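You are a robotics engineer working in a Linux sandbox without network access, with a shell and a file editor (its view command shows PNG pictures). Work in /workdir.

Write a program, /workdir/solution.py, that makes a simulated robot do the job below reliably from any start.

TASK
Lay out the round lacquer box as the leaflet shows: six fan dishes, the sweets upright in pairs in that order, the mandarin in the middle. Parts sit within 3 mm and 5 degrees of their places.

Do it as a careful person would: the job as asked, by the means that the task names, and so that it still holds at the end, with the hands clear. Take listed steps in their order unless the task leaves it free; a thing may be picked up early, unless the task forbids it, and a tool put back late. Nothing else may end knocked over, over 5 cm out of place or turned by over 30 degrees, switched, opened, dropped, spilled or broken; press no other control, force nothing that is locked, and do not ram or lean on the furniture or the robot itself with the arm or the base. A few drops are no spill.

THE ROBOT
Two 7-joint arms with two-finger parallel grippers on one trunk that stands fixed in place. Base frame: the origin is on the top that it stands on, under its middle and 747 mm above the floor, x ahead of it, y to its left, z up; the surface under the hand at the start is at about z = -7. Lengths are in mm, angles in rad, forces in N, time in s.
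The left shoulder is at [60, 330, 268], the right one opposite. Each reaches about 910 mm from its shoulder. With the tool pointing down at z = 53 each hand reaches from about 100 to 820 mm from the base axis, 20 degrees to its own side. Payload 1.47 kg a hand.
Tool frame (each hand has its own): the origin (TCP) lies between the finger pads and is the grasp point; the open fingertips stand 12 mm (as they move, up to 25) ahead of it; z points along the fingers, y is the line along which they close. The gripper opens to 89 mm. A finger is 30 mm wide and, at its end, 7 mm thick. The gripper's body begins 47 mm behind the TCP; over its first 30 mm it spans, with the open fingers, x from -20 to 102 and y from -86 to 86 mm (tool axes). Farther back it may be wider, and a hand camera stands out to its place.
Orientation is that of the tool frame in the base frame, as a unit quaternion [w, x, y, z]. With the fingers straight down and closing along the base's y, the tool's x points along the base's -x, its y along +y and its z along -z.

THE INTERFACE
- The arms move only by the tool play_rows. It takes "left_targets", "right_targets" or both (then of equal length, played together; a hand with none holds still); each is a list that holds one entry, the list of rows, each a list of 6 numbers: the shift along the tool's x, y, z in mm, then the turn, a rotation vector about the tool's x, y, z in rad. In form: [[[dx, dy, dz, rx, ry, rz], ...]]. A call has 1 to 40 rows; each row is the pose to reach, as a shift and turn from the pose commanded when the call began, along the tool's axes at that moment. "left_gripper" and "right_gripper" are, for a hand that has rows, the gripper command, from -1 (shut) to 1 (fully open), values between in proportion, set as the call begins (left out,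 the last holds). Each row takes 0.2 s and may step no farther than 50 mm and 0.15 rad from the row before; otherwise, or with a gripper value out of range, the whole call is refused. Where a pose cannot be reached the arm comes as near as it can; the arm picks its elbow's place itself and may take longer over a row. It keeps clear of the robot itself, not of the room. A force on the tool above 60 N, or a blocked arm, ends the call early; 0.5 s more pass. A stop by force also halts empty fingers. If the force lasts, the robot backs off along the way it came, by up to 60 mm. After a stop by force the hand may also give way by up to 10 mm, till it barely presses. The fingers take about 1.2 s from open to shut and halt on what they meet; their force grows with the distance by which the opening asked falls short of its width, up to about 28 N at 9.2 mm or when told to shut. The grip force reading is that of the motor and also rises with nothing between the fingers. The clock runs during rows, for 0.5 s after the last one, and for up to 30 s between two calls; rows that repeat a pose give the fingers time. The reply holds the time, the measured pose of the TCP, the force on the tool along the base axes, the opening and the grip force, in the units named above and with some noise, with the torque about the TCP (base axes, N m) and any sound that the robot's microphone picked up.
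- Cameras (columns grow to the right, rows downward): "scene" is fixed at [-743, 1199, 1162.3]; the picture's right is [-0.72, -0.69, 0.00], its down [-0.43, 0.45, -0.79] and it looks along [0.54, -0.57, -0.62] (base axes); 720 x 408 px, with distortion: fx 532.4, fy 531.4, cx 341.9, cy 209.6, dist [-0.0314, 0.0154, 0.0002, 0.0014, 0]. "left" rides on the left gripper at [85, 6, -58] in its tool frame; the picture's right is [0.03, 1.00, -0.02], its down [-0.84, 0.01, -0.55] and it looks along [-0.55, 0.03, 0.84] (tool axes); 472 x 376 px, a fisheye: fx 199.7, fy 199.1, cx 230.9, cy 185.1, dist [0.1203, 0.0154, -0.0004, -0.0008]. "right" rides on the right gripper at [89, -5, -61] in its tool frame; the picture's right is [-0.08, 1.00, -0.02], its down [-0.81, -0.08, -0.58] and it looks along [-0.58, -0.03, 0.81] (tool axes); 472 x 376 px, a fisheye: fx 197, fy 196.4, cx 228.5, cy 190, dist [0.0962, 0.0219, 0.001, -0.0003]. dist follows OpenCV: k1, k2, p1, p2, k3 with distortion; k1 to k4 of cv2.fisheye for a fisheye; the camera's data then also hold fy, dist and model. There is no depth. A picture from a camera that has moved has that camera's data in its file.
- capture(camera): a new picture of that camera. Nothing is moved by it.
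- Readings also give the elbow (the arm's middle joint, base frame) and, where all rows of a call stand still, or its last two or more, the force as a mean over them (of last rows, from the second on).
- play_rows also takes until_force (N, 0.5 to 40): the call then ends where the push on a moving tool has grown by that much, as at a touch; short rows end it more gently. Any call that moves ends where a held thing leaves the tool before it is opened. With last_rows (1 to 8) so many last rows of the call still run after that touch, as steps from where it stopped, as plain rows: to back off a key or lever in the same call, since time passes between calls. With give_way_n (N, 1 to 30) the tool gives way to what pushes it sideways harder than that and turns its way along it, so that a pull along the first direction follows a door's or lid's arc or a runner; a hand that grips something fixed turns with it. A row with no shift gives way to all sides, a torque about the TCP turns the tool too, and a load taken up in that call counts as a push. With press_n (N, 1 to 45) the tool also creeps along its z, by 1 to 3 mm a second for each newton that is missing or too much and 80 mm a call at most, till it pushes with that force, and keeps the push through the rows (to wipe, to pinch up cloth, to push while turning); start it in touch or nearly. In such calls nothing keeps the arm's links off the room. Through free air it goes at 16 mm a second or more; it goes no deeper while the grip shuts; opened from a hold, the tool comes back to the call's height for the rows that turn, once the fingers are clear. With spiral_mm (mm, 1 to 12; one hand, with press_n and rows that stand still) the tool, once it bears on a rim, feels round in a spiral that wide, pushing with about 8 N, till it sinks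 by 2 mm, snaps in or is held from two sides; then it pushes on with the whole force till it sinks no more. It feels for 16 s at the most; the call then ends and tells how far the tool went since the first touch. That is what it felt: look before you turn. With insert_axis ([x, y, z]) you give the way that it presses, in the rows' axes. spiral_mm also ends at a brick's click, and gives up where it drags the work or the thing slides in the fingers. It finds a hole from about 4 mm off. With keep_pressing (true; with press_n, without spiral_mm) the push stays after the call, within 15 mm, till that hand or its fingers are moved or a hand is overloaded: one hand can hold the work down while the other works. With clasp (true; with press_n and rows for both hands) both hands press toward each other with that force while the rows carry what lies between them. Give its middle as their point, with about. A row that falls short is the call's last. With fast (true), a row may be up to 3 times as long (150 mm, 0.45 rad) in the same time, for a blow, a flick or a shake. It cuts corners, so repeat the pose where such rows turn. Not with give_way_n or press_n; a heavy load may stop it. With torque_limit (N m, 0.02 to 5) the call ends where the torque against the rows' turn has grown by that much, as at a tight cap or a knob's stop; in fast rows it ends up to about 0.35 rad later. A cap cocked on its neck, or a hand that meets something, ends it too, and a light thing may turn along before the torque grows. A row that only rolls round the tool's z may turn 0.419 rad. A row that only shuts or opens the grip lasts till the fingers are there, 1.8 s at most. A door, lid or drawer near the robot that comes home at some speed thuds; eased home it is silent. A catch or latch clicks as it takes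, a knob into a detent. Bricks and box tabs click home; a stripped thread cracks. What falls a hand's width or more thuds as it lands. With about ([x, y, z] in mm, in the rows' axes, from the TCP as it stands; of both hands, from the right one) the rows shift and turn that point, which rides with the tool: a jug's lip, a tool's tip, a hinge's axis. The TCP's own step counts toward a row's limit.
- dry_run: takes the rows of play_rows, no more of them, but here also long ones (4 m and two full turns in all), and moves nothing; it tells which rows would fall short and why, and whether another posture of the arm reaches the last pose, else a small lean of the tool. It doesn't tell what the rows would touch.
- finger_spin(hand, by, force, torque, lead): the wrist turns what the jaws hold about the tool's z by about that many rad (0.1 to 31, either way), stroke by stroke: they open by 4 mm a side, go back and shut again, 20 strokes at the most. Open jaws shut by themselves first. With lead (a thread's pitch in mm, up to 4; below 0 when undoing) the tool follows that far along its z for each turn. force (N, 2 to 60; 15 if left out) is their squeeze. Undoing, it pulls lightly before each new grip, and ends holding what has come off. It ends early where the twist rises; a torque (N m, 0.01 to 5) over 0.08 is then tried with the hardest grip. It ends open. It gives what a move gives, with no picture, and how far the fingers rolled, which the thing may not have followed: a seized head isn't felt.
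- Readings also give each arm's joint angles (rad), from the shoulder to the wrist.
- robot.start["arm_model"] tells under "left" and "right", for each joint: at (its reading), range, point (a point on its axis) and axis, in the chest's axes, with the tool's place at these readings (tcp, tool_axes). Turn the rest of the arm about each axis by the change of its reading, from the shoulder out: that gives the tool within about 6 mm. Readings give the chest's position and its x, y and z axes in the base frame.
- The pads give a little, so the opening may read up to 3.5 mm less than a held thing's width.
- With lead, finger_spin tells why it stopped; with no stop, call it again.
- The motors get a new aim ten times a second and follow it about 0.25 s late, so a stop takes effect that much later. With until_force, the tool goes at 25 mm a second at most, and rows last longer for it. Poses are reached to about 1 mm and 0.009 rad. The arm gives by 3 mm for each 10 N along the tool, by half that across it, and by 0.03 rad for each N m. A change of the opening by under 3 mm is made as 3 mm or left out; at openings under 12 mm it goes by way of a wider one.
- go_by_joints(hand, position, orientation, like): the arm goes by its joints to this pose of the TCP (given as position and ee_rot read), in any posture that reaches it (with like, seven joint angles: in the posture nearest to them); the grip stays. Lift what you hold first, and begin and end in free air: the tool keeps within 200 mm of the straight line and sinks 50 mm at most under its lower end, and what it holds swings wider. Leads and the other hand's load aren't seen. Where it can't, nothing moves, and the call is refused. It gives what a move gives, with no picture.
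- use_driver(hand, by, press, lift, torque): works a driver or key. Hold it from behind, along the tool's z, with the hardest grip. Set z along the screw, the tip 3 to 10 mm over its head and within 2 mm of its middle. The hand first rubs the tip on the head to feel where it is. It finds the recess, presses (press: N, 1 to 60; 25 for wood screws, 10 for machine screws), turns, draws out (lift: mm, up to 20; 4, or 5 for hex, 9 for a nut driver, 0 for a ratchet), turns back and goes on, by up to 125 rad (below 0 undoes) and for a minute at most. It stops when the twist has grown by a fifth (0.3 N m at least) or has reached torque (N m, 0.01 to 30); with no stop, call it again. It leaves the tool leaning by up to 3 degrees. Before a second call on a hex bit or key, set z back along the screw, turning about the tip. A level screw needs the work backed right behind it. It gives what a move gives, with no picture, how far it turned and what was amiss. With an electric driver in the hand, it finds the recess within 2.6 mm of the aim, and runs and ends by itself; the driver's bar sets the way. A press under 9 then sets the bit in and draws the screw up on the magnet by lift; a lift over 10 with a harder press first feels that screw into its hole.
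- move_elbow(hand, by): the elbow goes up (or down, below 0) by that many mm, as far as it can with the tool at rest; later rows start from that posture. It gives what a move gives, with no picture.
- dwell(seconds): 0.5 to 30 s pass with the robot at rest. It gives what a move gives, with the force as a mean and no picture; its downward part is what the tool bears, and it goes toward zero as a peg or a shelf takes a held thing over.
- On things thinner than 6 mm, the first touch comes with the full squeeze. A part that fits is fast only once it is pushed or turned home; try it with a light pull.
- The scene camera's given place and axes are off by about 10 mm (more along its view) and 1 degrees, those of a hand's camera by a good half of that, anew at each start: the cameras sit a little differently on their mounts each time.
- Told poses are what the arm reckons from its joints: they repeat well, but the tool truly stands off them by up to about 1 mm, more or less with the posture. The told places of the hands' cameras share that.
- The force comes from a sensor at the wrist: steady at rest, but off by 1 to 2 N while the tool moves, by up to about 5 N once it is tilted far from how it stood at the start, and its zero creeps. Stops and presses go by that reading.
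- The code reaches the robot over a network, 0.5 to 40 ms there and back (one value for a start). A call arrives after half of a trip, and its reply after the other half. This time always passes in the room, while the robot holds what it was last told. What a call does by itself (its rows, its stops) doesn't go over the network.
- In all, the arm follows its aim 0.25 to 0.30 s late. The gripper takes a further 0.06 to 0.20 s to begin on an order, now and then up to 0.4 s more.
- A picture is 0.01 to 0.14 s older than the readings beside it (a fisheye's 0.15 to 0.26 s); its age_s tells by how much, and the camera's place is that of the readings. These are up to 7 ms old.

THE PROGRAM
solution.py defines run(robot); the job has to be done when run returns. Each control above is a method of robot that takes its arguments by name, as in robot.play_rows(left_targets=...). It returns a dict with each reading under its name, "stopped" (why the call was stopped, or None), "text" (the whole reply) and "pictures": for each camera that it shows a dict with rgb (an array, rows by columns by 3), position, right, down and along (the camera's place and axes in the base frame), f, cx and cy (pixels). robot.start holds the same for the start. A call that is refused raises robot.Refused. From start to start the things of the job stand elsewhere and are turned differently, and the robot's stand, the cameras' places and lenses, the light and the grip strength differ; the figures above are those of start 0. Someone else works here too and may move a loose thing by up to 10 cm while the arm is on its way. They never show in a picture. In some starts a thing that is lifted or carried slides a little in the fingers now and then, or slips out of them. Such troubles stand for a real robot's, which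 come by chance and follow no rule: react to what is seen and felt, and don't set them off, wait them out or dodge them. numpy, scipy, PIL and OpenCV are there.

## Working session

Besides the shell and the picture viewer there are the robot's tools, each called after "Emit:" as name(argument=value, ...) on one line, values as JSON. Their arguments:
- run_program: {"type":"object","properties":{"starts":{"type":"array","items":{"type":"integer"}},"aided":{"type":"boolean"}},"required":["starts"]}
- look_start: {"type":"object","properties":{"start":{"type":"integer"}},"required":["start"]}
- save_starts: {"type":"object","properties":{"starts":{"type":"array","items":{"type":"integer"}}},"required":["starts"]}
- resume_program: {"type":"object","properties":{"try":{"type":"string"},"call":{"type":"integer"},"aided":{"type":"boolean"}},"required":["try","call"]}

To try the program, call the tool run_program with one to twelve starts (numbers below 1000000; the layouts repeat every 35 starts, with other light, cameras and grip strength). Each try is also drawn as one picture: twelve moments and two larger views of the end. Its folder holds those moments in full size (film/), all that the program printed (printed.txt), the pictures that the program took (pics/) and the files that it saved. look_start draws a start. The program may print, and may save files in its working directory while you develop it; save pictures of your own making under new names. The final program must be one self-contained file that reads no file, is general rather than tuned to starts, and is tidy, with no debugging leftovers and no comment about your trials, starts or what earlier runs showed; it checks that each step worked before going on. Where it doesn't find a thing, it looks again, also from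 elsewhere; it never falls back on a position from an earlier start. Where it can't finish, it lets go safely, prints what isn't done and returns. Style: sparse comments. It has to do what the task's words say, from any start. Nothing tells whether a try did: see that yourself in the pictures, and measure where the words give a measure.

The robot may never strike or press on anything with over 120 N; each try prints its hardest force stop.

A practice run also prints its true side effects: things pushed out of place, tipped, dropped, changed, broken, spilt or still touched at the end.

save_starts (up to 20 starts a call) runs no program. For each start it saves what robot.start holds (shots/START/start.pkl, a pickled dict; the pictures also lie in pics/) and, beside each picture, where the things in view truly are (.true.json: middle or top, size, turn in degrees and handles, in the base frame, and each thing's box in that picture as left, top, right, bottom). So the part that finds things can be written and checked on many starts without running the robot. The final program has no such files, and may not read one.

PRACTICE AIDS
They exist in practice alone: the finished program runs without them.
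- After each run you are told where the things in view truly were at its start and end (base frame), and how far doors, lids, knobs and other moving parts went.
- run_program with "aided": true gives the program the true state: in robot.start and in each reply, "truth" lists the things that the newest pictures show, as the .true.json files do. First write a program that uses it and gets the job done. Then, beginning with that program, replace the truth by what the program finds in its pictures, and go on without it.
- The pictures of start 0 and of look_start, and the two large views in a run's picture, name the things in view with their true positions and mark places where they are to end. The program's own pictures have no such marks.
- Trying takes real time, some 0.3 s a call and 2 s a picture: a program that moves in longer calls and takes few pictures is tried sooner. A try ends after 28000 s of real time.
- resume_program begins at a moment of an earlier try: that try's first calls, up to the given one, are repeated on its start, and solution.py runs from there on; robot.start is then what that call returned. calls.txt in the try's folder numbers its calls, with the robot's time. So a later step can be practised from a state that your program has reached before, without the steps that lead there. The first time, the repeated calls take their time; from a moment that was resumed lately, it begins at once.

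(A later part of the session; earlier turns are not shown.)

Emit:
run_program(starts=[70,47,51,75,71,74], aided=true)

```text
start 70: the program ran to its end; ended at 1236 s after 730 calls; force stops 1, the hardest at 60 N; side effects: none; picture: runs/017_start70/film.png
truly, at the start (base frame, mm): round lacquer box middle [345.0, 169.0, 4.0], turned -86.0 degrees; fan dish middle [201.0, 371.0, 5.0], turned 47.0 degrees; fan dish middle [167.0, 509.0, 5.0], turned -104.0 degrees; fan dish middle [321.0, 399.0, 5.0], turned -73.0 degrees; fan dish middle [307.0, 550.0, 5.0], turned -100.0 degrees; fan dish middle [436.0, 427.0, 5.0], turned -96.0 degrees; fan dish middle [550.0, 570.0, 5.0], turned -18.0 degrees; sesame ball middle [300.0, -17.0, 12.0], turned -140.0 degrees; green tea ball middle [146.0, -31.0, 12.0], turned 80.0 degrees; green tea ball middle [192.0, -21.0, 12.0], turned -65.0 degrees; cocoa cookie middle [132.0, -139.0, 7.0], turned -103.0 degrees; cocoa cookie middle [251.0, -41.0, 7.0], turned 94.0 degrees; rose coconut ball middle [293.0, -165.0, 12.0], turned 4.0 degrees; rose coconut ball middle [325.0, -93.0, 12.0], turned -21.0 degrees; almond cookie middle [244.0, -151.0, 7.0], turned -132.0 degrees; almond cookie middle [220.0, -108.0, 7.0], turned -129.0 degrees
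truly, at the end (base frame, mm): round lacquer box middle [345.0, 171.0, 4.0], turned -86.0 degrees; fan dish middle [244.0, 305.0, 5.0], turned 35.0 degrees; fan dish middle [349.0, 86.0, 14.0], turned -177.0 degrees; fan dish middle [414.0, 217.0, 14.0], turned -56.0 degrees; fan dish middle [419.0, 133.0, 14.0], turned -116.0 degrees; fan dish middle [274.0, 124.0, 14.0], turned 123.0 degrees; fan dish middle [341.0, 255.0, 14.0], turned 3.0 degrees; sesame ball middle [110.0, -96.0, 12.0], turned 158.0 degrees; green tea ball middle [146.0, -31.0, 12.0], turned 80.0 degrees; green tea ball middle [192.0, -21.0, 12.0], turned -65.0 degrees; cocoa cookie middle [132.0, -139.0, 7.0], turned -103.0 degrees; cocoa cookie middle [251.0, -41.0, 7.0], turned 94.0 degrees; rose coconut ball middle [293.0, -165.0, 12.0], turned 4.0 degrees; almond cookie middle [244.0, -151.0, 7.0], turned -132.0 degrees; almond cookie middle [220.0, -108.0, 7.0], turned -129.0 degrees; taro swirl puff middle [190.0, -166.0, 12.0], turned 61.0 degrees
Trying again: stopped in row 10 (left hand): the held thing left the tool; the commanded pose is now the measured one
Trying again: the dish does not go into its cell
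Trying again: the dish does not go into its cell
Trying again: the dish does not go into its cell
Trying again: the dish does not go into its cell
Trying again: the dish does not go into its cell
Trying again: the dish does not go into its cell
Trying again: the dish does not go into its cell
Trying again: the dish does not go into its cell
Trying again: the dish does not go into its cell
Trying again: the dish does not go into its cell
Giving up: a dish could not be placed
Not done: dish, 1 of 6 not in place
Not done: sesame ball, 2 of 2 not in place
Not done: green tea ball, 2 of 2 not in place
Not done: cocoa cookie, 2 of 2 not in place
Not done: rose coconut ball, 2 of 2 not in place
Not done: almond cookie, 2 of 2 not in place
Not done: taro swirl puff, 2 of 2 not in place
Not done: mandarin, 1 of 1 not in place
d 0.5/1.6 0.3/1.3 0.6/1.1 0.4/1.9 inf/1.5 0.1/0.4 s inf inf g inf inf c inf inf r inf inf a inf inf t inf inf m inf
calls 731 pics 60 real 1287 s, robot 1266 s

start 47: the program ran to its end; ended at 1607 s after 922 calls; force stops 0; side effects: none; picture: runs/017_start47/film.png
truly, at the start (base frame, mm): round lacquer box middle [351.0, -133.0, 7.0], turned -77.0 degrees; fan dish middle [150.0, -61.0, 9.0], turned 49.0 degrees; fan dish middle [157.0, 128.0, 9.0], turned 118.0 degrees; fan dish middle [295.0, 63.0, 9.0], turned 47.0 degrees; fan dish middle [425.0, 265.0, 9.0], turned 101.0 degrees; fan dish middle [413.0, 130.0, 9.0], turned -93.0 degrees; fan dish middle [536.0, 209.0, 9.0], turned -118.0 degrees; sesame ball middle [296.0, -462.0, 15.0], turned -54.0 degrees; sesame ball middle [228.0, -483.0, 15.0], turned -91.0 degrees; green tea ball middle [368.0, -473.0, 15.0], turned -25.0 degrees; green tea ball middle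 [450.0, -338.0, 15.0], turned -130.0 degrees; cocoa cookie middle [299.0, -405.0, 10.0], turned -29.0 degrees; cocoa cookie middle [453.0, -421.0, 10.0], turned -60.0 degrees; rose coconut ball middle [292.0, -361.0, 15.0], turned -128.0 degrees; rose coconut ball middle [356.0, -398.0, 15.0], turned -83.0 degrees; almond cookie middle [391.0, -339.0, 10.0], turned -58.0 degrees
truly, at the end (base frame, mm): round lacquer box middle [350.0, -122.0, 7.0], turned -78.0 degrees; fan dish middle [291.0, -175.0, 17.0], turned 132.0 degrees; fan dish middle [274.0, -97.0, 17.0], turned 72.0 degrees; fan dish middle [334.0, -44.0, 17.0], turned 12.0 degrees; fan dish middle [366.0, -201.0, 17.0], turned -168.0 degrees; fan dish middle [409.0, -70.0, 17.0], turned -47.0 degrees; fan dish middle [426.0, -147.0, 17.0], turned -108.0 degrees; sesame ball middle [385.0, -199.0, 24.0], turned -3.0 degrees; sesame ball middle [347.0, -207.0, 24.0], turned -68.0 degrees; green tea ball middle [425.0, -165.0, 24.0], turned -12.0 degrees; green tea ball middle [435.0, -131.0, 24.0], turned -134.0 degrees; cocoa cookie middle [429.0, -83.0, 18.0], turned 22.0 degrees; cocoa cookie middle [402.0, -51.0, 18.0], turned -127.0 degrees; rose coconut ball middle [293.0, -361.0, 15.0], turned -128.0 degrees; rose coconut ball middle [357.0, -398.0, 15.0], turned -83.0 degrees; almond cookie middle [391.0, -339.0, 10.0], turned -58.0 degrees
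Trying again: the dish is not where it was
Trying again: the dish does not go into its cell
Trying again: the dish does not go into its cell
Trying again: the dish does not go into its cell
Trying again: the dish is not where it was
Trying again: the dish is not where it was
Trying again: the dish does not go into its cell
Trying again: the dish is not where it was
Trying again: the dish is not where it was
Trying again: the dish does not go into its cell
Trying again: the arm fell short
Trying again: the fingers met something beside the cocoa cookie
Trying again: the fingers met something beside the cocoa cookie
Trying again: the fingers met something beside the cocoa cookie
Trying again: the fingers met something beside the cocoa cookie
Trying again: the fingers met something beside the cocoa cookie
Trying again: the fingers met something beside the cocoa cookie
Trying again: the fingers met something beside the cocoa cookie
Trying again: the fingers met something beside the cocoa cookie
Trying again: the fingers met something beside the cocoa cookie
Giving up: a cocoa cookie could not be placed
Not done: dish, 1 of 6 not in place
Not done: green tea ball, 1 of 2 not in place
Not done: cocoa cookie, 2 of 2 not in place
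Not done: rose coconut ball, 2 of 2 not in place
Not done: almond cookie, 2 of 2 not in place
Not done: taro swirl puff, 2 of 2 not in place
Not done: mandarin, 1 of 1 not in place
d 0.6/1.3 1.3/0.5 3.6/1.3 0.2/0.6 0.2/0.5 0.5/0.3 s 1.6/1.5 1.3/1.1 g 0.8/2.1 7.7/1.6 c inf/5.0 11.2/3.3 r inf inf a inf inf t inf inf m inf
calls 923 pics 121 real 1613 s, robot 1510 s

start 51: the program ran to its end; ended at 2006 s after 1100 calls; force stops 0; side effects: none; picture: runs/017_start51/film.png
truly, at the start (base frame, mm): round lacquer box middle [345.0, 5.0, 5.0], turned -104.0 degrees; fan dish middle [145.0, 109.0, 7.0], turned -35.0 degrees; fan dish middle [193.0, 446.0, 7.0], turned -71.0 degrees; fan dish middle [284.0, 200.0, 7.0], turned -118.0 degrees; fan dish middle [371.0, 357.0, 7.0], turned -66.0 degrees; fan dish middle [413.0, 195.0, 7.0], turned -77.0 degrees; fan dish middle [520.0, 457.0, 7.0], turned 76.0 degrees; sesame ball middle [457.0, -238.0, 13.0], turned 102.0 degrees; sesame ball middle [271.0, -171.0, 13.0], turned 5.0 degrees; green tea ball middle [395.0, -283.0, 13.0], turned 39.0 degrees; green tea ball middle [333.0, -253.0, 13.0], turned -164.0 degrees; cocoa cookie middle [333.0, -171.0, 8.0], turned 43.0 degrees; cocoa cookie middle [440.0, -198.0, 8.0], turned 26.0 degrees; rose coconut ball middle [402.0, -228.0, 13.0], turned -17.0 degrees; rose coconut ball middle [393.0, -170.0, 13.0], turned -157.0 degrees; almond cookie middle [333.0, -299.0, 8.0], turned 132.0 degrees
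truly, at the end (base frame, mm): round lacquer box middle [346.0, 4.0, 5.0], turned -100.0 degrees; fan dish middle [359.0, 77.0, 14.0], turned -10.0 degrees; fan dish middle [206.0, -30.0, 7.0], turned 101.0 degrees; fan dish middle [417.0, 29.0, 14.0], turned -70.0 degrees; fan dish middle [335.0, -70.0, 14.0], turned 170.0 degrees; fan dish middle [404.0, -43.0, 14.0], turned -129.0 degrees; fan dish middle [278.0, -22.0, 14.0], turned 111.0 degrees; sesame ball middle [353.0, -74.0, 20.0], turned 93.0 degrees; sesame ball middle [318.0, -69.0, 20.0], turned 70.0 degrees; green tea ball middle [397.0, -56.0, 20.0], turned 84.0 degrees; green tea ball middle [420.0, -30.0, 20.0], turned -145.0 degrees; cocoa cookie middle [414.0, 49.0, 16.0], turned 48.0 degrees; cocoa cookie middle [425.0, 14.0, 16.0], turned 46.0 degrees; rose coconut ball middle [339.0, 82.0, 20.0], turned -81.0 degrees; rose coconut ball middle [377.0, 74.0, 20.0], turned 108.0 degrees; almond cookie middle [197.0, -21.0, 8.0], turned 116.0 degrees
Trying again: the dish does not go into its cell
Trying again: the dish is not where it was
Trying again: the dish does not go into its cell
Trying again: the box is not where it was
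Trying again: the dish does not go into its cell
Trying again: the dish does not go into its cell
Trying again: the box is not where it was
Trying again: the dish does not go into its cell
Trying again: the box is not where it was
Trying again: the dish is not squarely in the fingers
Trying again: the fingers met something beside the rose coconut ball
Trying again: the fingers met something beside the rose coconut ball
Trying again: the fingers met something beside the rose coconut ball
Trying again: the fingers met something beside the rose coconut ball
Trying again: the fingers met something beside the rose coconut ball
Trying again: the fingers met something beside the rose coconut ball
Trying again: the almond cookie is not where it was
Trying again: something is in the way of the almond cookie
Trying again: the almond cookie is not where it was
Trying again: the almond cookie is not where it was
Trying again: the almond cookie is not where it was
Trying again: the fingers met something beside the almond cookie
Trying again: the fingers met something beside the almond cookie
Trying again: the almond cookie is not where it was
Trying again: the fingers met something beside the almond cookie
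Trying again: the fingers met something beside the almond cookie
Trying again: the fingers met something beside the almond cookie
Trying again: the almond cookie is not where it was
Trying again: no grasp is in reach
Giving up: a almond cookie could not be placed
Not done: rose coconut ball, 1 of 2 not in place
Not done: almond cookie, 1 of 2 not in place
Not done: taro swirl puff, 2 of 2 not in place
Not done: mandarin, 1 of 1 not in place
d 0.6/2.0 0.4/1.3 1.2/1.1 1.0/0.4 1.7 1.3/2.1 s 2.5/3.2 2.5/3.3 g 1.8/4.8 0.9/3.6 c 0.6/0.4 1.6/1.8 r 4.6/3.5 2.7/3.3 a 0.8 inf t inf inf m inf
calls 1101 pics 169 real 2070 s, robot 1857 s

start 75: the program ran to its end; ended at 1250 s after 729 calls; force stops 0; side effects: none; picture: runs/017_start75/film.png
truly, at the start (base frame, mm): round lacquer box middle [328.0, -308.0, -1.0], turned -94.0 degrees; fan dish middle [164.0, -119.0, 1.0], turned 17.0 degrees; fan dish middle [169.0, 42.0, 1.0], turned -105.0 degrees; fan dish middle [355.0, -118.0, 1.0], turned -93.0 degrees; fan dish middle [278.0, 12.0, 1.0], turned -94.0 degrees; fan dish middle [446.0, -69.0, 1.0], turned 66.0 degrees; fan dish middle [597.0, 0.0, 1.0], turned 157.0 degrees; sesame ball middle [251.0, -637.0, 7.0], turned -56.0 degrees; sesame ball middle [360.0, -571.0, 7.0], turned -100.0 degrees; green tea ball middle [190.0, -565.0, 7.0], turned -169.0 degrees; green tea ball middle [273.0, -526.0, 7.0], turned 12.0 degrees; cocoa cookie middle [335.0, -538.0, 2.0], turned 179.0 degrees; cocoa cookie middle [156.0, -497.0, 2.0], turned 130.0 degrees; rose coconut ball middle [327.0, -657.0, 7.0], turned 18.0 degrees; rose coconut ball middle [219.0, -614.0, 7.0], turned 105.0 degrees; almond cookie middle [286.0, -576.0, 2.0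], turned 43.0 degrees
truly, at the end (base frame, mm): round lacquer box middle [334.0, -298.0, -1.0], turned -94.0 degrees; fan dish middle [339.0, -224.0, 8.0], turned -4.0 degrees; fan dish middle [268.0, -332.0, 8.0], turned 116.0 degrees; fan dish middle [401.0, -265.0, 8.0], turned -63.0 degrees; fan dish middle [445.0, -403.0, 1.0], turned -172.0 degrees; fan dish middle [273.0, -257.0, 8.0], turned 57.0 degrees; fan dish middle [330.0, -373.0, 8.0], turned 177.0 degrees; sesame ball middle [348.0, -377.0, 14.0], turned -8.0 degrees; sesame ball middle [313.0, -374.0, 14.0], turned -13.0 degrees; green tea ball middle [412.0, -324.0, 10.0], turned 151.0 degrees; green tea ball middle [449.0, -416.0, 7.0], turned 60.0 degrees; cocoa cookie middle [335.0, -538.0, 2.0], turned 179.0 degrees; cocoa cookie middle [156.0, -496.0, 2.0], turned 130.0 degrees; rose coconut ball middle [327.0, -657.0, 7.0], turned 18.0 degrees; rose coconut ball middle [219.0, -614.0, 7.0], turned 105.0 degrees; almond cookie middle [286.0, -576.0, 2.0], turned 43.0 degrees
Trying again: the arm fell short
Trying again: the dish does not go into its cell
Trying again: the box is not where it was
Trying again: the dish does not go into its cell
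Trying again: the box is not where it was
Trying again: the fingers met something beside the green tea ball
Trying again: the fingers met something beside the green tea ball
Trying again: the fingers met something beside the green tea ball
Trying again: the arm fell short
Trying again: the fingers met something beside the green tea ball
Trying again: the fingers met something beside the green tea ball
Trying again: the fingers met something beside the green tea ball
Trying again: something is in the way of the green tea ball
Trying again: something is in the way of the green tea ball
Trying again: something is in the way of the green tea ball
Trying again: something is in the way of the green tea ball
Trying again: stopped in row 1 (right hand): the held thing left the tool; the commanded pose is now the measured one
Giving up: a green tea ball could not be placed
Not done: green tea ball, 1 of 2 not in place
Not done: cocoa cookie, 2 of 2 not in place
Not done: rose coconut ball, 2 of 2 not in place
Not done: almond cookie, 2 of 2 not in place
Not done: taro swirl puff, 2 of 2 not in place
Not done: mandarin, 1 of 1 not in place
d 0.6/1.3 0.5 0.3/0.4 0.2/0.8 0.2/1.4 0.5/1.8 s 0.5/2.6 0.4/1.5 g inf 0.7/4.1 c inf inf r inf inf a inf inf t inf inf m inf
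calls 730 pics 107 real 1246 s, robot 1208 s

start 71: the program ran to its end; ended at 930 s after 497 calls; force stops 0; side effects: sweet sesame broken; sweet green broken; picture: runs/017_start71/film.png
truly, at the start (base frame, mm): round lacquer box middle [287.0, -109.0, 7.0], turned -91.0 degrees; fan dish middle [140.0, 151.0, 8.0], turned 140.0 degrees; fan dish middle [202.0, 342.0, 8.0], turned -119.0 degrees; fan dish middle [321.0, 169.0, 8.0], turned -80.0 degrees; fan dish middle [327.0, 291.0, 8.0], turned -179.0 degrees; fan dish middle [427.0, 169.0, 8.0], turned -81.0 degrees; fan dish middle [575.0, 186.0, 8.0], turned 92.0 degrees; sesame ball middle [250.0, -357.0, 15.0], turned 77.0 degrees; sesame ball middle [366.0, -380.0, 15.0], turned 112.0 degrees; green tea ball middle [148.0, -422.0, 15.0], turned -80.0 degrees; green tea ball middle [298.0, -328.0, 15.0], turned 157.0 degrees; cocoa cookie middle [365.0, -321.0, 10.0], turned -64.0 degrees; cocoa cookie middle [231.0, -310.0, 10.0], turned -56.0 degrees; rose coconut ball middle [316.0, -369.0, 15.0], turned -43.0 degrees; rose coconut ball middle [171.0, -363.0, 15.0], turned 175.0 degrees; almond cookie middle [182.0, -305.0, 10.0], turned -169.0 degrees
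truly, at the end (base frame, mm): round lacquer box middle [287.0, -109.0, 7.0], turned -91.0 degrees; fan dish middle [213.0, -150.0, 17.0], turned 119.0 degrees; fan dish middle [289.0, -25.0, 17.0], turned -1.0 degrees; fan dish middle [361.0, -69.0, 17.0], turned -61.0 degrees; fan dish middle [358.0, -152.0, 17.0], turned -121.0 degrees; fan dish middle [286.0, -194.0, 17.0], turned 179.0 degrees; fan dish middle [215.0, -67.0, 17.0], turned 59.0 degrees; sesame ball middle [265.0, -200.0, 24.0], turned 69.0 degrees; sesame ball middle [305.0, -202.0, 24.0], turned 142.0 degrees; green tea ball middle [377.0, -141.0, 24.0], turned -6.0 degrees; green tea ball middle [352.0, -173.0, 24.0], turned 153.0 degrees; cocoa cookie middle [365.0, -321.0, 10.0], turned -64.0 degrees; cocoa cookie middle [231.0, -310.0, 10.0], turned -56.0 degrees; rose coconut ball middle [316.0, -369.0, 15.0], turned -44.0 degrees; rose coconut ball middle [171.0, -362.0, 15.0], turned 175.0 degrees; almond cookie middle [182.0, -304.0, 10.0], turned -170.0 degrees
Trying again: the sesame ball has slipped out
Trying again: the fingers met something beside the sesame ball
Trying again: the fingers met something beside the sesame ball
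Trying again: the fingers met something beside the sesame ball
Trying again: the green tea ball is not squarely in the fingers
Trying again: the fingers met something beside the green tea ball
Trying again: the green tea ball has slipped out
Trying again: the fingers met something beside the green tea ball
Trying again: the fingers met something beside the green tea ball
Trying again: the fingers met something beside the green tea ball
Trying again: the fingers met something beside the green tea ball
Trying again: the fingers met something beside the green tea ball
Trying again: the green tea ball has slipped out
Giving up: a green tea ball could not be placed
Not done: green tea ball, 1 of 2 not in place
Not done: cocoa cookie, 2 of 2 not in place
Not done: rose coconut ball, 2 of 2 not in place
Not done: almond cookie, 2 of 2 not in place
Not done: taro swirl puff, 2 of 2 not in place
Not done: mandarin, 1 of 1 not in place
d 2.3/1.2 1.6/1.0 0.5/0.9 0.6/0.5 0.7/1.2 0.2/0.7 s 2.1/3.7 1.9/5.0 g 1.2/1.5 8.0/6.1 c inf inf r inf inf a inf inf t inf inf m inf
calls 498 pics 82 real 917 s, robot 832 s

start 74: the program ran to its end; ended at 835 s after 432 calls; force stops 0; side effects: none; picture: runs/017_start74/film.png
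truly, at the start (base frame, mm): round lacquer box middle [353.0, 191.0, 1.0], turned -86.0 degrees; fan dish middle [119.0, 209.0, 3.0], turned -63.0 degrees; fan dish middle [217.0, 511.0, 3.0], turned -114.0 degrees; fan dish middle [312.0, 419.0, 3.0], turned -82.0 degrees; fan dish middle [316.0, 566.0, 3.0], turned -103.0 degrees; fan dish middle [452.0, 431.0, 3.0], turned 158.0 degrees; fan dish middle [462.0, 536.0, 3.0], turned -106.0 degrees; sesame ball middle [114.0, -120.0, 9.0], turned 69.0 degrees; sesame ball middle [125.0, -68.0, 9.0], turned -82.0 degrees; green tea ball middle [200.0, -162.0, 9.0], turned 57.0 degrees; green tea ball middle [171.0, -115.0, 9.0], turned 178.0 degrees; cocoa cookie middle [302.0, -11.0, 4.0], turned 163.0 degrees; cocoa cookie middle [146.0, -155.0, 4.0], turned 146.0 degrees; rose coconut ball middle [334.0, -70.0, 9.0], turned 38.0 degrees; rose coconut ball middle [279.0, -142.0, 9.0], turned 98.0 degrees; almond cookie middle [241.0, -24.0, 4.0], turned 0.0 degrees
truly, at the end (base frame, mm): round lacquer box middle [339.0, 189.0, 1.0], turned -82.0 degrees; fan dish middle [270.0, 216.0, 10.0], turned 69.0 degrees; fan dish middle [407.0, 163.0, 10.0], turned -112.0 degrees; fan dish middle [396.0, 236.0, 10.0], turned -51.0 degrees; fan dish middle [327.0, 262.0, 10.0], turned 9.0 degrees; fan dish middle [284.0, 139.0, 15.0], turned 130.0 degrees; fan dish middle [350.0, 116.0, 10.0], turned -171.0 degrees; sesame ball middle [334.0, 123.0, 16.0], turned 73.0 degrees; sesame ball middle [125.0, -68.0, 9.0], turned -82.0 degrees; green tea ball middle [200.0, -162.0, 9.0], turned 57.0 degrees; green tea ball middle [171.0, -115.0, 9.0], turned 178.0 degrees; cocoa cookie middle [302.0, -11.0, 4.0], turned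 163.0 degrees; cocoa cookie middle [146.0, -155.0, 4.0], turned 146.0 degrees; rose coconut ball middle [334.0, -70.0, 9.0], turned 38.0 degrees; rose coconut ball middle [279.0, -142.0, 9.0], turned 98.0 degrees; almond cookie middle [241.0, -24.0, 4.0], turned 0.0 degrees
Trying again: something is in the way of the sesame ball
Trying again: the fingers met something beside the sesame ball
Trying again: the fingers met something beside the sesame ball
Trying again: the sesame ball is not squarely in the fingers
Trying again: the fingers met something beside the sesame ball
Trying again: the box is not where it was
Trying again: the sesame ball has slipped out
Trying again: the fingers met something beside the sesame ball
Giving up: a sesame ball could not be placed
Not done: sesame ball, 2 of 2 not in place
Not done: green tea ball, 2 of 2 not in place
Not done: cocoa cookie, 2 of 2 not in place
Not done: rose coconut ball, 2 of 2 not in place
Not done: almond cookie, 2 of 2 not in place
Not done: taro swirl puff, 2 of 2 not in place
Not done: mandarin, 1 of 1 not in place
d 2.0/0.8 0.4/1.5 0.4/2.0 0.5/1.8 0.7/1.0 0.8/5.7T5 s inf/11.7 inf g inf inf c inf inf r inf inf a inf inf t inf inf m inf
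calls 433 pics 77 real 829 s, robot 725 s
```

```bash
cd /workdir && W=150 ./nt 017_start70 85 290 | grep -v 'grip' | awk '!/track/ || c++<1 {print} /PLAN/{c=0}' | head -70
```

```text
85/p22 detect sesame ball (array([216. , -92.5, 0.]), 170) unseen ['c1.00E[0. -0.6 0.2]', 'c1.00E[-0.8 0.3 0.2]', 's1.00E[-1. 0.9 0.2]', 't0.98[164.8 
87/p22 PLAN dish left 0.32 [321.6 400.9 34.4 4.7 0.] (2,) [415.3 217.3 42.9 5.6 0.] [0. 1.2 -34.4] 14.00
90/p23 track dish True 0.98 E[-0.4 1. 0.7] -0.1deg
92/p23 lower -0.01 [-0.4 0. 0.] None
96/p24 in_hand 0.67 fit [-0.3 -0.6 0.] true [0.7 -1.3 0.] E[0.5 1.2 -0.] 0.1deg
96/p24 box True 0.85 E[-0.6 0.9 2.1] 0.6deg
98/p24 lower -0.59 [-0.5 -0.2 -0.7] None
100/p24 lower 0.21 [-0.3 0. 0.1] None
105/p25 box True 0.84 E[-0.6 0.5 1.6] 0.5deg
105/p25 MISS dish (2,) 0.60
106/p25 PLAN dish left 0.42 [307.6 550.5 34.4 3.8 0.] (1,) [421.8 132.6 43.8 4.8 0.] [0. 1.2 -34.4] 14.00
109/p26 track dish True 1.00 E[-0.1 0.9 0.7] 0.5deg
111/p26 lower -0.11 [-0.4 0.1 -0.1] None
115/p27 in_hand 0.86 fit [-1.1 -0.4 1.2] true [0.1 -0.6 -1.1] E[0.6 0.2 1.5] 0.4deg TILT1
115/p27 box True 0.82 E[0.4 0.6 1.9] 0.5deg
117/p27 lower 0.85 [-0.3 0.2 -0.7] None
118/p27 lower 0.95 [-0.2 -0.3 0.8] None
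123/p28 box True 0.85 E[-0.3 0.7 1.8] 0.4deg
123/p28 MISS dish (1,) 0.30
124/p28 PLAN dish left 0.54 [167. 508.8 34.4 3.4 0.] (0,) [351.3 84.2 44. 3.9 0.] [0. 1.2 -34.4] 14.00
127/p29 track dish True 1.00 E[-0.1 0.3 0.7] -0.3deg
129/p29 lower 0.39 [-0.6 0. 0.] None
134/p30 in_hand 0.95 fit [-2.1 -0.4 -4.4] true [-0.7 -0.2 -7.1] E[1.5 0.4 2.7] 0.2deg TILT1
134/p30 box True 0.85 E[0.3 -0. 1.6] 0.2deg
136/p30 lower 0.73 [-0.5 0. -0.7] None
138/p30 lower 2.53 [-0.7 0.2 0.] stop4 
143/p31 box True 0.89 E[0.3 -0.1 1.8] 0.2deg
143/p31 MISS dish (0,) 0.50
144/p31 PLAN dish left 0.59 [547.7 572.9 34.4 2.4 0.] (3,) [339. 254.4 44. 3.5 0.] [0. -1.2 -34.4] 14.00
149/p32 track dish True 1.00 E[-0.6 0.2 0.7] 0.7deg
151/p32 lower -0.51 [-0.6 -0.2 0.] None
157/p33 in_hand 0.78 fit [-0.6 -0.1 0.] true [0.3 0.1 -0.4] E[0.5 0.2 0.4] 0.2deg
157/p33 box True 0.88 E[0. 0.2 0.9] 0.3deg
159/p33 lower 0.50 [-0.4 -0.2 -0.7] None
161/p33 lower 1.60 [-0.2 -0.3 0.3] stop4 
166/p34 box True 0.88 E[0.4 0.1 1.4] 0.2deg
166/p34 MISS dish (3,) 0.40
167/p34 PLAN dish left 0.97 [436.6 427.4 34.4 4.4 0.] (5,) [274.4 120.9 43.6 2.9 0.] [0. 1.2 -34.4] 14.00
170/p35 track dish True 1.00 E[-0.6 0.5 0.7] 0.4deg
172/p35 lower -0.00 [-0.4 -0.2 0.] None
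176/p36 in_hand 0.75 fit [-1.3 -0. 1.8] true [0.3 -0.3 -0.] E[0.1 -0.7 0.6] -0.4deg
176/p36 box True 0.79 E[-0.8 -0.2 1.] 0.1deg
178/p36 lower 0.10 [-0.4 -0.3 -0.9] None
180/p36 lower 1.90 [-0.5 -0.1 -0.1] stop4 
185/p37 box True 0.87 E[-0.2 -0.4 1.] 0.0deg
185/p37 MISS dish (5,) 0.10
186/p37 PLAN dish left 4.71 [201.1 376.5 38.3 0.5 0.3] (4,) [269.5 209.9 47.1 1.6 0.3] [-4.2 1.2 -38.3] 14.00
189/p38 track dish True 0.94 E[-1.2 -0.2 0.7] -0.3deg
191/p38 lower -0.31 [-1.2 -0.1 0.5] None
194/p38 STOP stop10 the held thing left the tool; the commanded pose is now the measured one [-0.9 0.3 0.7]
194/p38 PRINT Trying again: stop10 the held thing left the tool; the commanded pose is now the measured one
203/p40 detect dish (array([270.9, 217.2, 88.]), 150) unseen ['d1.10E[-1.3 -0.3 0.7] 0.2deg']
204/p40 PLAN dish left 3.76 [283.2 321. 35.4 1.7 0.] (4,) [292.2 238. 44.2 2.5 0.] [-11.7 38.7 -35.4] 14.00
207/p41 track dish True 0.97 E[-0.6 -0.8 0.7] -0.0deg
209/p41 lower 0.28 [-0.5 -0.1 0.] None
213/p42 in_hand 0.89 fit [-0.3 1.2 0.] true [0.7 0.1 -0.8] E[0.3 -0.7 0.8] 0.3deg
213/p42 box True 0.98 E[-0. -0.2 1.1] 0.1deg
215/p42 lower 0.18 [-0.6 -0.1 -0.7] None
217/p42 lower 13.28 [-0.6 -0.3 1.3] stop4 
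221/p42 lower 6.18 [-0.5 -0.6 0.1] stop3 
225/p42 lower 13.28 [-0.8 -0.4 1.] stop4 
229/p42 lower 6.78 [-0.3 -1. 0.3] stop4 
233/p42 lower 12.78 [-0.5 -0.4 -0.3] stop3 
237/p42 lower 5.98 [0.2 -1. 0.4] stop4 
241/p42 lower 13.58 [-1. -0.4 1.3] stop4 
245/p42 lower 12.98 [-0.3 -1. 1.] stop4 
249/p42 lower 5.78 [-1.1 -0.7 -0.4] stop4 
249/p42 PRINT Trying again: the dish does not go into its cell
253/p42 lower 3.88 [-0.5 -0.3 0.6] stop4 
256/p42 PLAN dish left 3.68 [283.9 320.2 35.4 1.7 0.] (4,) [292.3 238.2 44.3 2.5 0.] [-11.7 38.7 -35.4] 14.00
```

```bash
cd /workdir && for s in 47 51 75 74; do echo == $s; W=150 ./nt 017_start$s 60 620 | awk '/PLAN sesame/{exit} /PLAN/{printf "\n%s ", $0; next} /lower/{printf "%s ", $3; next} /PRINT/{printf "!%s ", substr($0, index($0,"again:")+11, 14)} /MISS/{printf "M%s ", $NF} /in_hand/{printf "h%s%s ", $3, ($NF ~ /TILT/ ? $NF : "")} /False/{printf "%s:%s ",$2,($2=="box"?$4:$5)}' | sed -E 's/PLAN dish //; s/([0-9]{2,})\.[0-9]* /\1 /g; s/\/p[0-9]+//'; echo; done
```

```text
== 47
0.90 6.00 
88 right 0.33 [149 -60 34 2.8 0.] (4,) [272 -109 42 3.6 0.] [0. -1.1 -34.4] 14 track:0.58 !dish is not wh 
103 left 0.37 [155 126 34 3.2 0.] (4,) [272 -109 42 2.4 0.] [0. 1.1 -34.4] 14 0.73 h0.56 -0.06 2.14 M0.20 
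125 left 0.32 [294 65 34 1.7 0.] (3,) [332 -52 42 1.2 0.] [0. 1.1 -34.4] 14 -0.06 h0.58 -0.17 4.13 M0.20 
144 left 0.42 [414 130 34 2. 0.] (2,) [411 -75 42 3.2 0.] [0. -1.1 -34.4] 14 0.13 h0.57 0.24 12 8.64 3.84 M0.70 
173 left 0.48 [148 -60 34 2.2 0.] (5,) [293 -184 42 3.5 0.] [0. 1.1 -34.4] 14 -0.27 h0.73 0.14 6.04 6.14 6.14 5.84 6.14 5.94 6.04 5.94 5.64 !dish does not  0.63 
229 left 0.41 [147 -60 34 2.2 0.] (5,) [292 -183 42 3.5 0.] [0. 1.1 -34.4] 14 -0.17 h0.73 -0.34 11 6.66 11 6.66 6.76 6.66 6.46 6.56 6.66 !dish does not  0.53 
282 left 0.41 [148 -60 34 2.2 0.] (5,) [290 -179 42 3.5 0.] [0. 1.1 -34.4] 14 0.03 h0.73 -0.32 10 6.58 5.98 6.28 6.48 6.18 6.18 6.28 6.18 !dish does not  0.53 
334 left 0.41 [148 -61 34 2.2 0.] (5,) [289 -175 42 3.5 0.] [0. 1.1 -34.4] 14 track:0.63 !dish is not wh 
350 left 0.77 [149 -61 34 5.4 0.] (1,) [427 -145 42 2.2 0.] [0. -1.1 -34.4] 14 track:0.59 !dish is not wh 
371 right 1.22 [146 -63 36 2.8 0.2] (1,) [428 -142 44 0.8 0.2] [-3.3 -1.1 -36.9] 14 -1.48 h0.62 -0.51 6.69 6.49 6.49 6.79 6.49 6.39 6.39 10 6.29 !dish does not  0.32 
424 right 0.61 [149 -60 34 5.9 0.] (1,) [426 -142 43 3.9 0.] [0. 1.1 -34.4] 14 track:0.57 !dish is not wh 
439 right 1.01 [146 -63 36 2.7 0.2] (5,) [290 -174 45 4.8 0.2] [-3.3 -1.1 -36.9] 14 -0.38 h0.61 -0.16 3.94 M0.50 
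460 left 4.01 [404 232 37 2.3 0.] (0,) [398 -214 46 4.6 0.] [19 -30 -37.8] 14 0.47 h0.67 -0.09 2.01 M0.60 
484 right 4.69 [534 -308 37 4.8 0.2] None [159 -67 37 1.9 0.2] [7.4 36 -37.3] 14 track:0.29 !dish is not wh 
523 left 2.46 [537 204 36 4.4 0.2] (1,) [424 -143 44 5.3 0.2] [-3.3 1.1 -36.9] 14 0.07 h0.70TILT3 0.17 12 11 13 12 10 10 10 10 10 !dish does not  7.57 
594 left 1.72 [538 208 36 1.4 0.2] (1,) [426 -136 44 2.2 0.2] [-3.3 -1.1 -36.9] 14 0.18 h0.66 0.23 4.93 4.93 4.63 
== 51
0.02 4.82 
104 left 0.36 [284 199 34 4.7 0.] (2,) [418 25 41 5.7 0.] [0. 1. -34.3] 14 0.09 h0.62 0.53 2.33 M0.30 
123 left 0.35 [145 109 34 3.7 0.] (3,) [363 78 41 3.6 0.] [0. -1. -34.3] 14 0.40 h0.59 -0.45 7.35 7.85 7.55 7.65 7.45 7.55 7.55 7.55 7.55 !dish does not  1.40 
175 left 0.24 [146 109 34 3.8 0.] (3,) [363 78 41 3.6 0.] [0. -1. -34.3] 14 track:0.63 !dish is not wh 
187 left 0.34 [145 110 34 0.6 0.] (3,) [363 78 41 0.5 0.] [0. 1. -34.3] 14 0.29 h0.62 0.07 2.27 M1.50 
206 left 0.45 [414 193 34 2.2 0.] (1,) [401 -49 41 1.7 0.] [0. -1. -34.3] 14 -0.01 h0.52 0.02 2.12 M0.40 
226 left 0.50 [371 355 34 1.9 0.] (0,) [329 -70 41 0.8 0.] [0. -1. -34.3] 14 -0.10 h0.60 -0.02 1.48 M0.60 
245 left 0.56 [517 456 34 1.1 0.] (4,) [288 54 42 1.7 0.] [0. 1. -34.3] 14 -0.31 h0.65 0.64 9.54 5.24 10 5.34 5.44 5.04 5.34 5.14 5.54 !dish does not  0.59 
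301 left 0.48 [518 456 34 1.1 0.] (4,) [289 54 41 1.7 0.] [0. 1. -34.3] 14 -0.11 h0.60 box:0.27 !box is not whe 0.79 
324 left 0.57 [517 456 34 4.2 0.] (4,) [290 57 40 4.9 0.] [0. -1. -34.3] 14 -0.12 h0.59 0.55 7.65 7.15 7.25 7.15 7.25 7.15 7.15 7.15 7.05 !dish does not  0.88 
377 left 0.48 [517 457 34 4.2 0.] (4,) [291 58 41 4.9 0.] [0. -1. -34.3] 14 -0.03 h0.65 1.19 18 18 18 14 13 13 8.49 8.39 8.59 !dish does not  0.57 
434 left 0.48 [518 457 34 4.2 0.] (4,) [290 54 41 4.9 0.] [0. -1. -34.3] 14 0.07 h0.73 box:0.26 !box is not whe 0.97 box:0.24 
457 left 0.56 [518 456 34 1.1 0.] (5,) [275 -28 40 2.9 0.] [0. 1. -34.3] 14 0.46 h0.66 0.69 16 15 16 14 8.79 8.89 8.89 8.79 15 !dish does not  1.16 
514 left 0.50 [518 456 34 1. 0.] (5,) [275 -27 40 2.9 0.] [0. 1. -34.3] 14 -0.34 h0.61 box:0.22 !box is not whe 0.86 
541 left 1.06 [198 451 36 1.1 0.2] (4,) [284 51 43 4.9 0.2] [-3.5 -1. -36.8] 14 -0.35 !dish is not sq 
559 left 1.02 [165 499 36 0.9 0.2] (4,) [284 51 43 4.9 0.2] [-3.5 -1. -36.8] 14 0.55 h0.62 -0.72 3.68 M0.30 
581 left 1.24 [518 459 36 1. 0.2] (5,) [272 -18 44 2.9 0.2] [-3.5 1. -36.8] 14 0.01 h0.66TILT1 -0.08 2.42 M0.60 
== 75
0.33 6.13 
107 right 1.08 [444 -68 34 0.6 0.] (5,) [259 -342 41 2.1 0.] [0. 1. -34.3] 14 -0.26 !arm fell short 1.44 
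125 left 1.18 [170 36 36 5.7 0.2] (5,) [258 -338 44 3.3 0.2] [-3.5 1. -36.8] 14 0.32 h0.58 -0.06 2.24 M0.50 
149 right 0.36 [163 -118 34 2.3 0.] (3,) [333 -230 41 2.7 0.] [0. -1. -34.3] 14 0.53 h0.58 0.80 2.00 M0.20 
168 right 0.37 [356 -118 34 0.9 0.] (2,) [397 -274 41 1.9 0.] [0. -1. -34.3] 14 -0.07 h0.63 -0.45 3.05 M0.30 
187 right 0.43 [443 -68 34 0.6 0.] (4,) [265 -264 40 0.7 0.] [0. 1. -34.3] 14 0.04 h0.73 -0.02 11 6.08 10 6.48 6.28 6.38 6.08 6.08 5.98 !dish does not  0.54 
241 right 0.40 [443 -69 34 0.5 0.] (4,) [266 -264 41 0.7 0.] [0. 1. -34.3] 14 0.14 h0.56 box:0.25 !box is not whe 0.94 box:0.23 
263 right 0.44 [279 11 34 0.5 0.] (1,) [398 -346 40 1. 0.] [0. -1. -34.3] 14 0.13 h0.59 0.77 10 5.77 5.57 5.37 5.77 5.77 5.47 5.67 5.67 !dish does not  1.13 
316 right 0.40 [279 11 34 0.5 0.] (1,) [398 -345 40 1. 0.] [0. -1. -34.3] 14 0.43 h0.60 box:0.21 !box is not whe 1.23 
338 right 0.48 [443 -69 34 3.7 0.] (4,) [272 -257 40 3.8 0.] [0. -1. -34.3] 14 0.34 h0.84 0.61 2.11 M0.20 
357 right 0.44 [279 10 34 3.6 0.] (1,) [400 -343 41 4.2 0.] [0. 1. -34.3] 14 -0.17 h0.94 -0.08 3.02 M0.50 
376 right 0.65 [595 -1.5 34 2.2 0.] (0,) [331 -376 40 3.3 0.] [0. 1. -34.3] 14 0.63 h0.88 0.33 2.73 M0.60 
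== 74
0.18 5.58 
109 left 0.31 [313 418 34 4.5 0.] (2,) [415 233 41 5.6 0.] [0. 1. -34.2] 14 -0.14 h0.80 0.03 1.53 M0.40 
128 left 0.38 [219 510 34 3.4 0.] (1,) [421 158 41 4.7 0.] [0. 1. -34.2] 14 0.26 h0.87 -0.64 1.36 M0.20 
147 left 0.46 [450 428 34 5.6 0.] (5,) [291 147 41 6. 0.] [0. -1. -34.2] 14 0.66 h0.72 0.41 2.41 M0.30 
170 left 0.52 [462 534 34 4. 0.] (0,) [360 116 40 3.8 0.] [0. 1. -34.2] 14 0.36 h0.82 0.68 1.98 M0.50 
193 left 0.51 [318 565 34 0.6 0.] (3,) [346 265 40 3.4 0.] [0. -1. -34.2] 14 0.76 h0.69 -0.61 2.29 M0.50 
215 left 4.68 [152 191 36 5.9 0.3] None [191 111 36 5.7 0.3] [-24 -27 -36.8] 14 -0.06 h0.69TILT1 0.10 1.60 
232 left 0.53 [163 135 34 2.9 0.] (4,) [285 222 40 4.7 0.] [0. -1. -34.2] 14 -0.34 h0.73 -0.13 2.47 M0.70 
```

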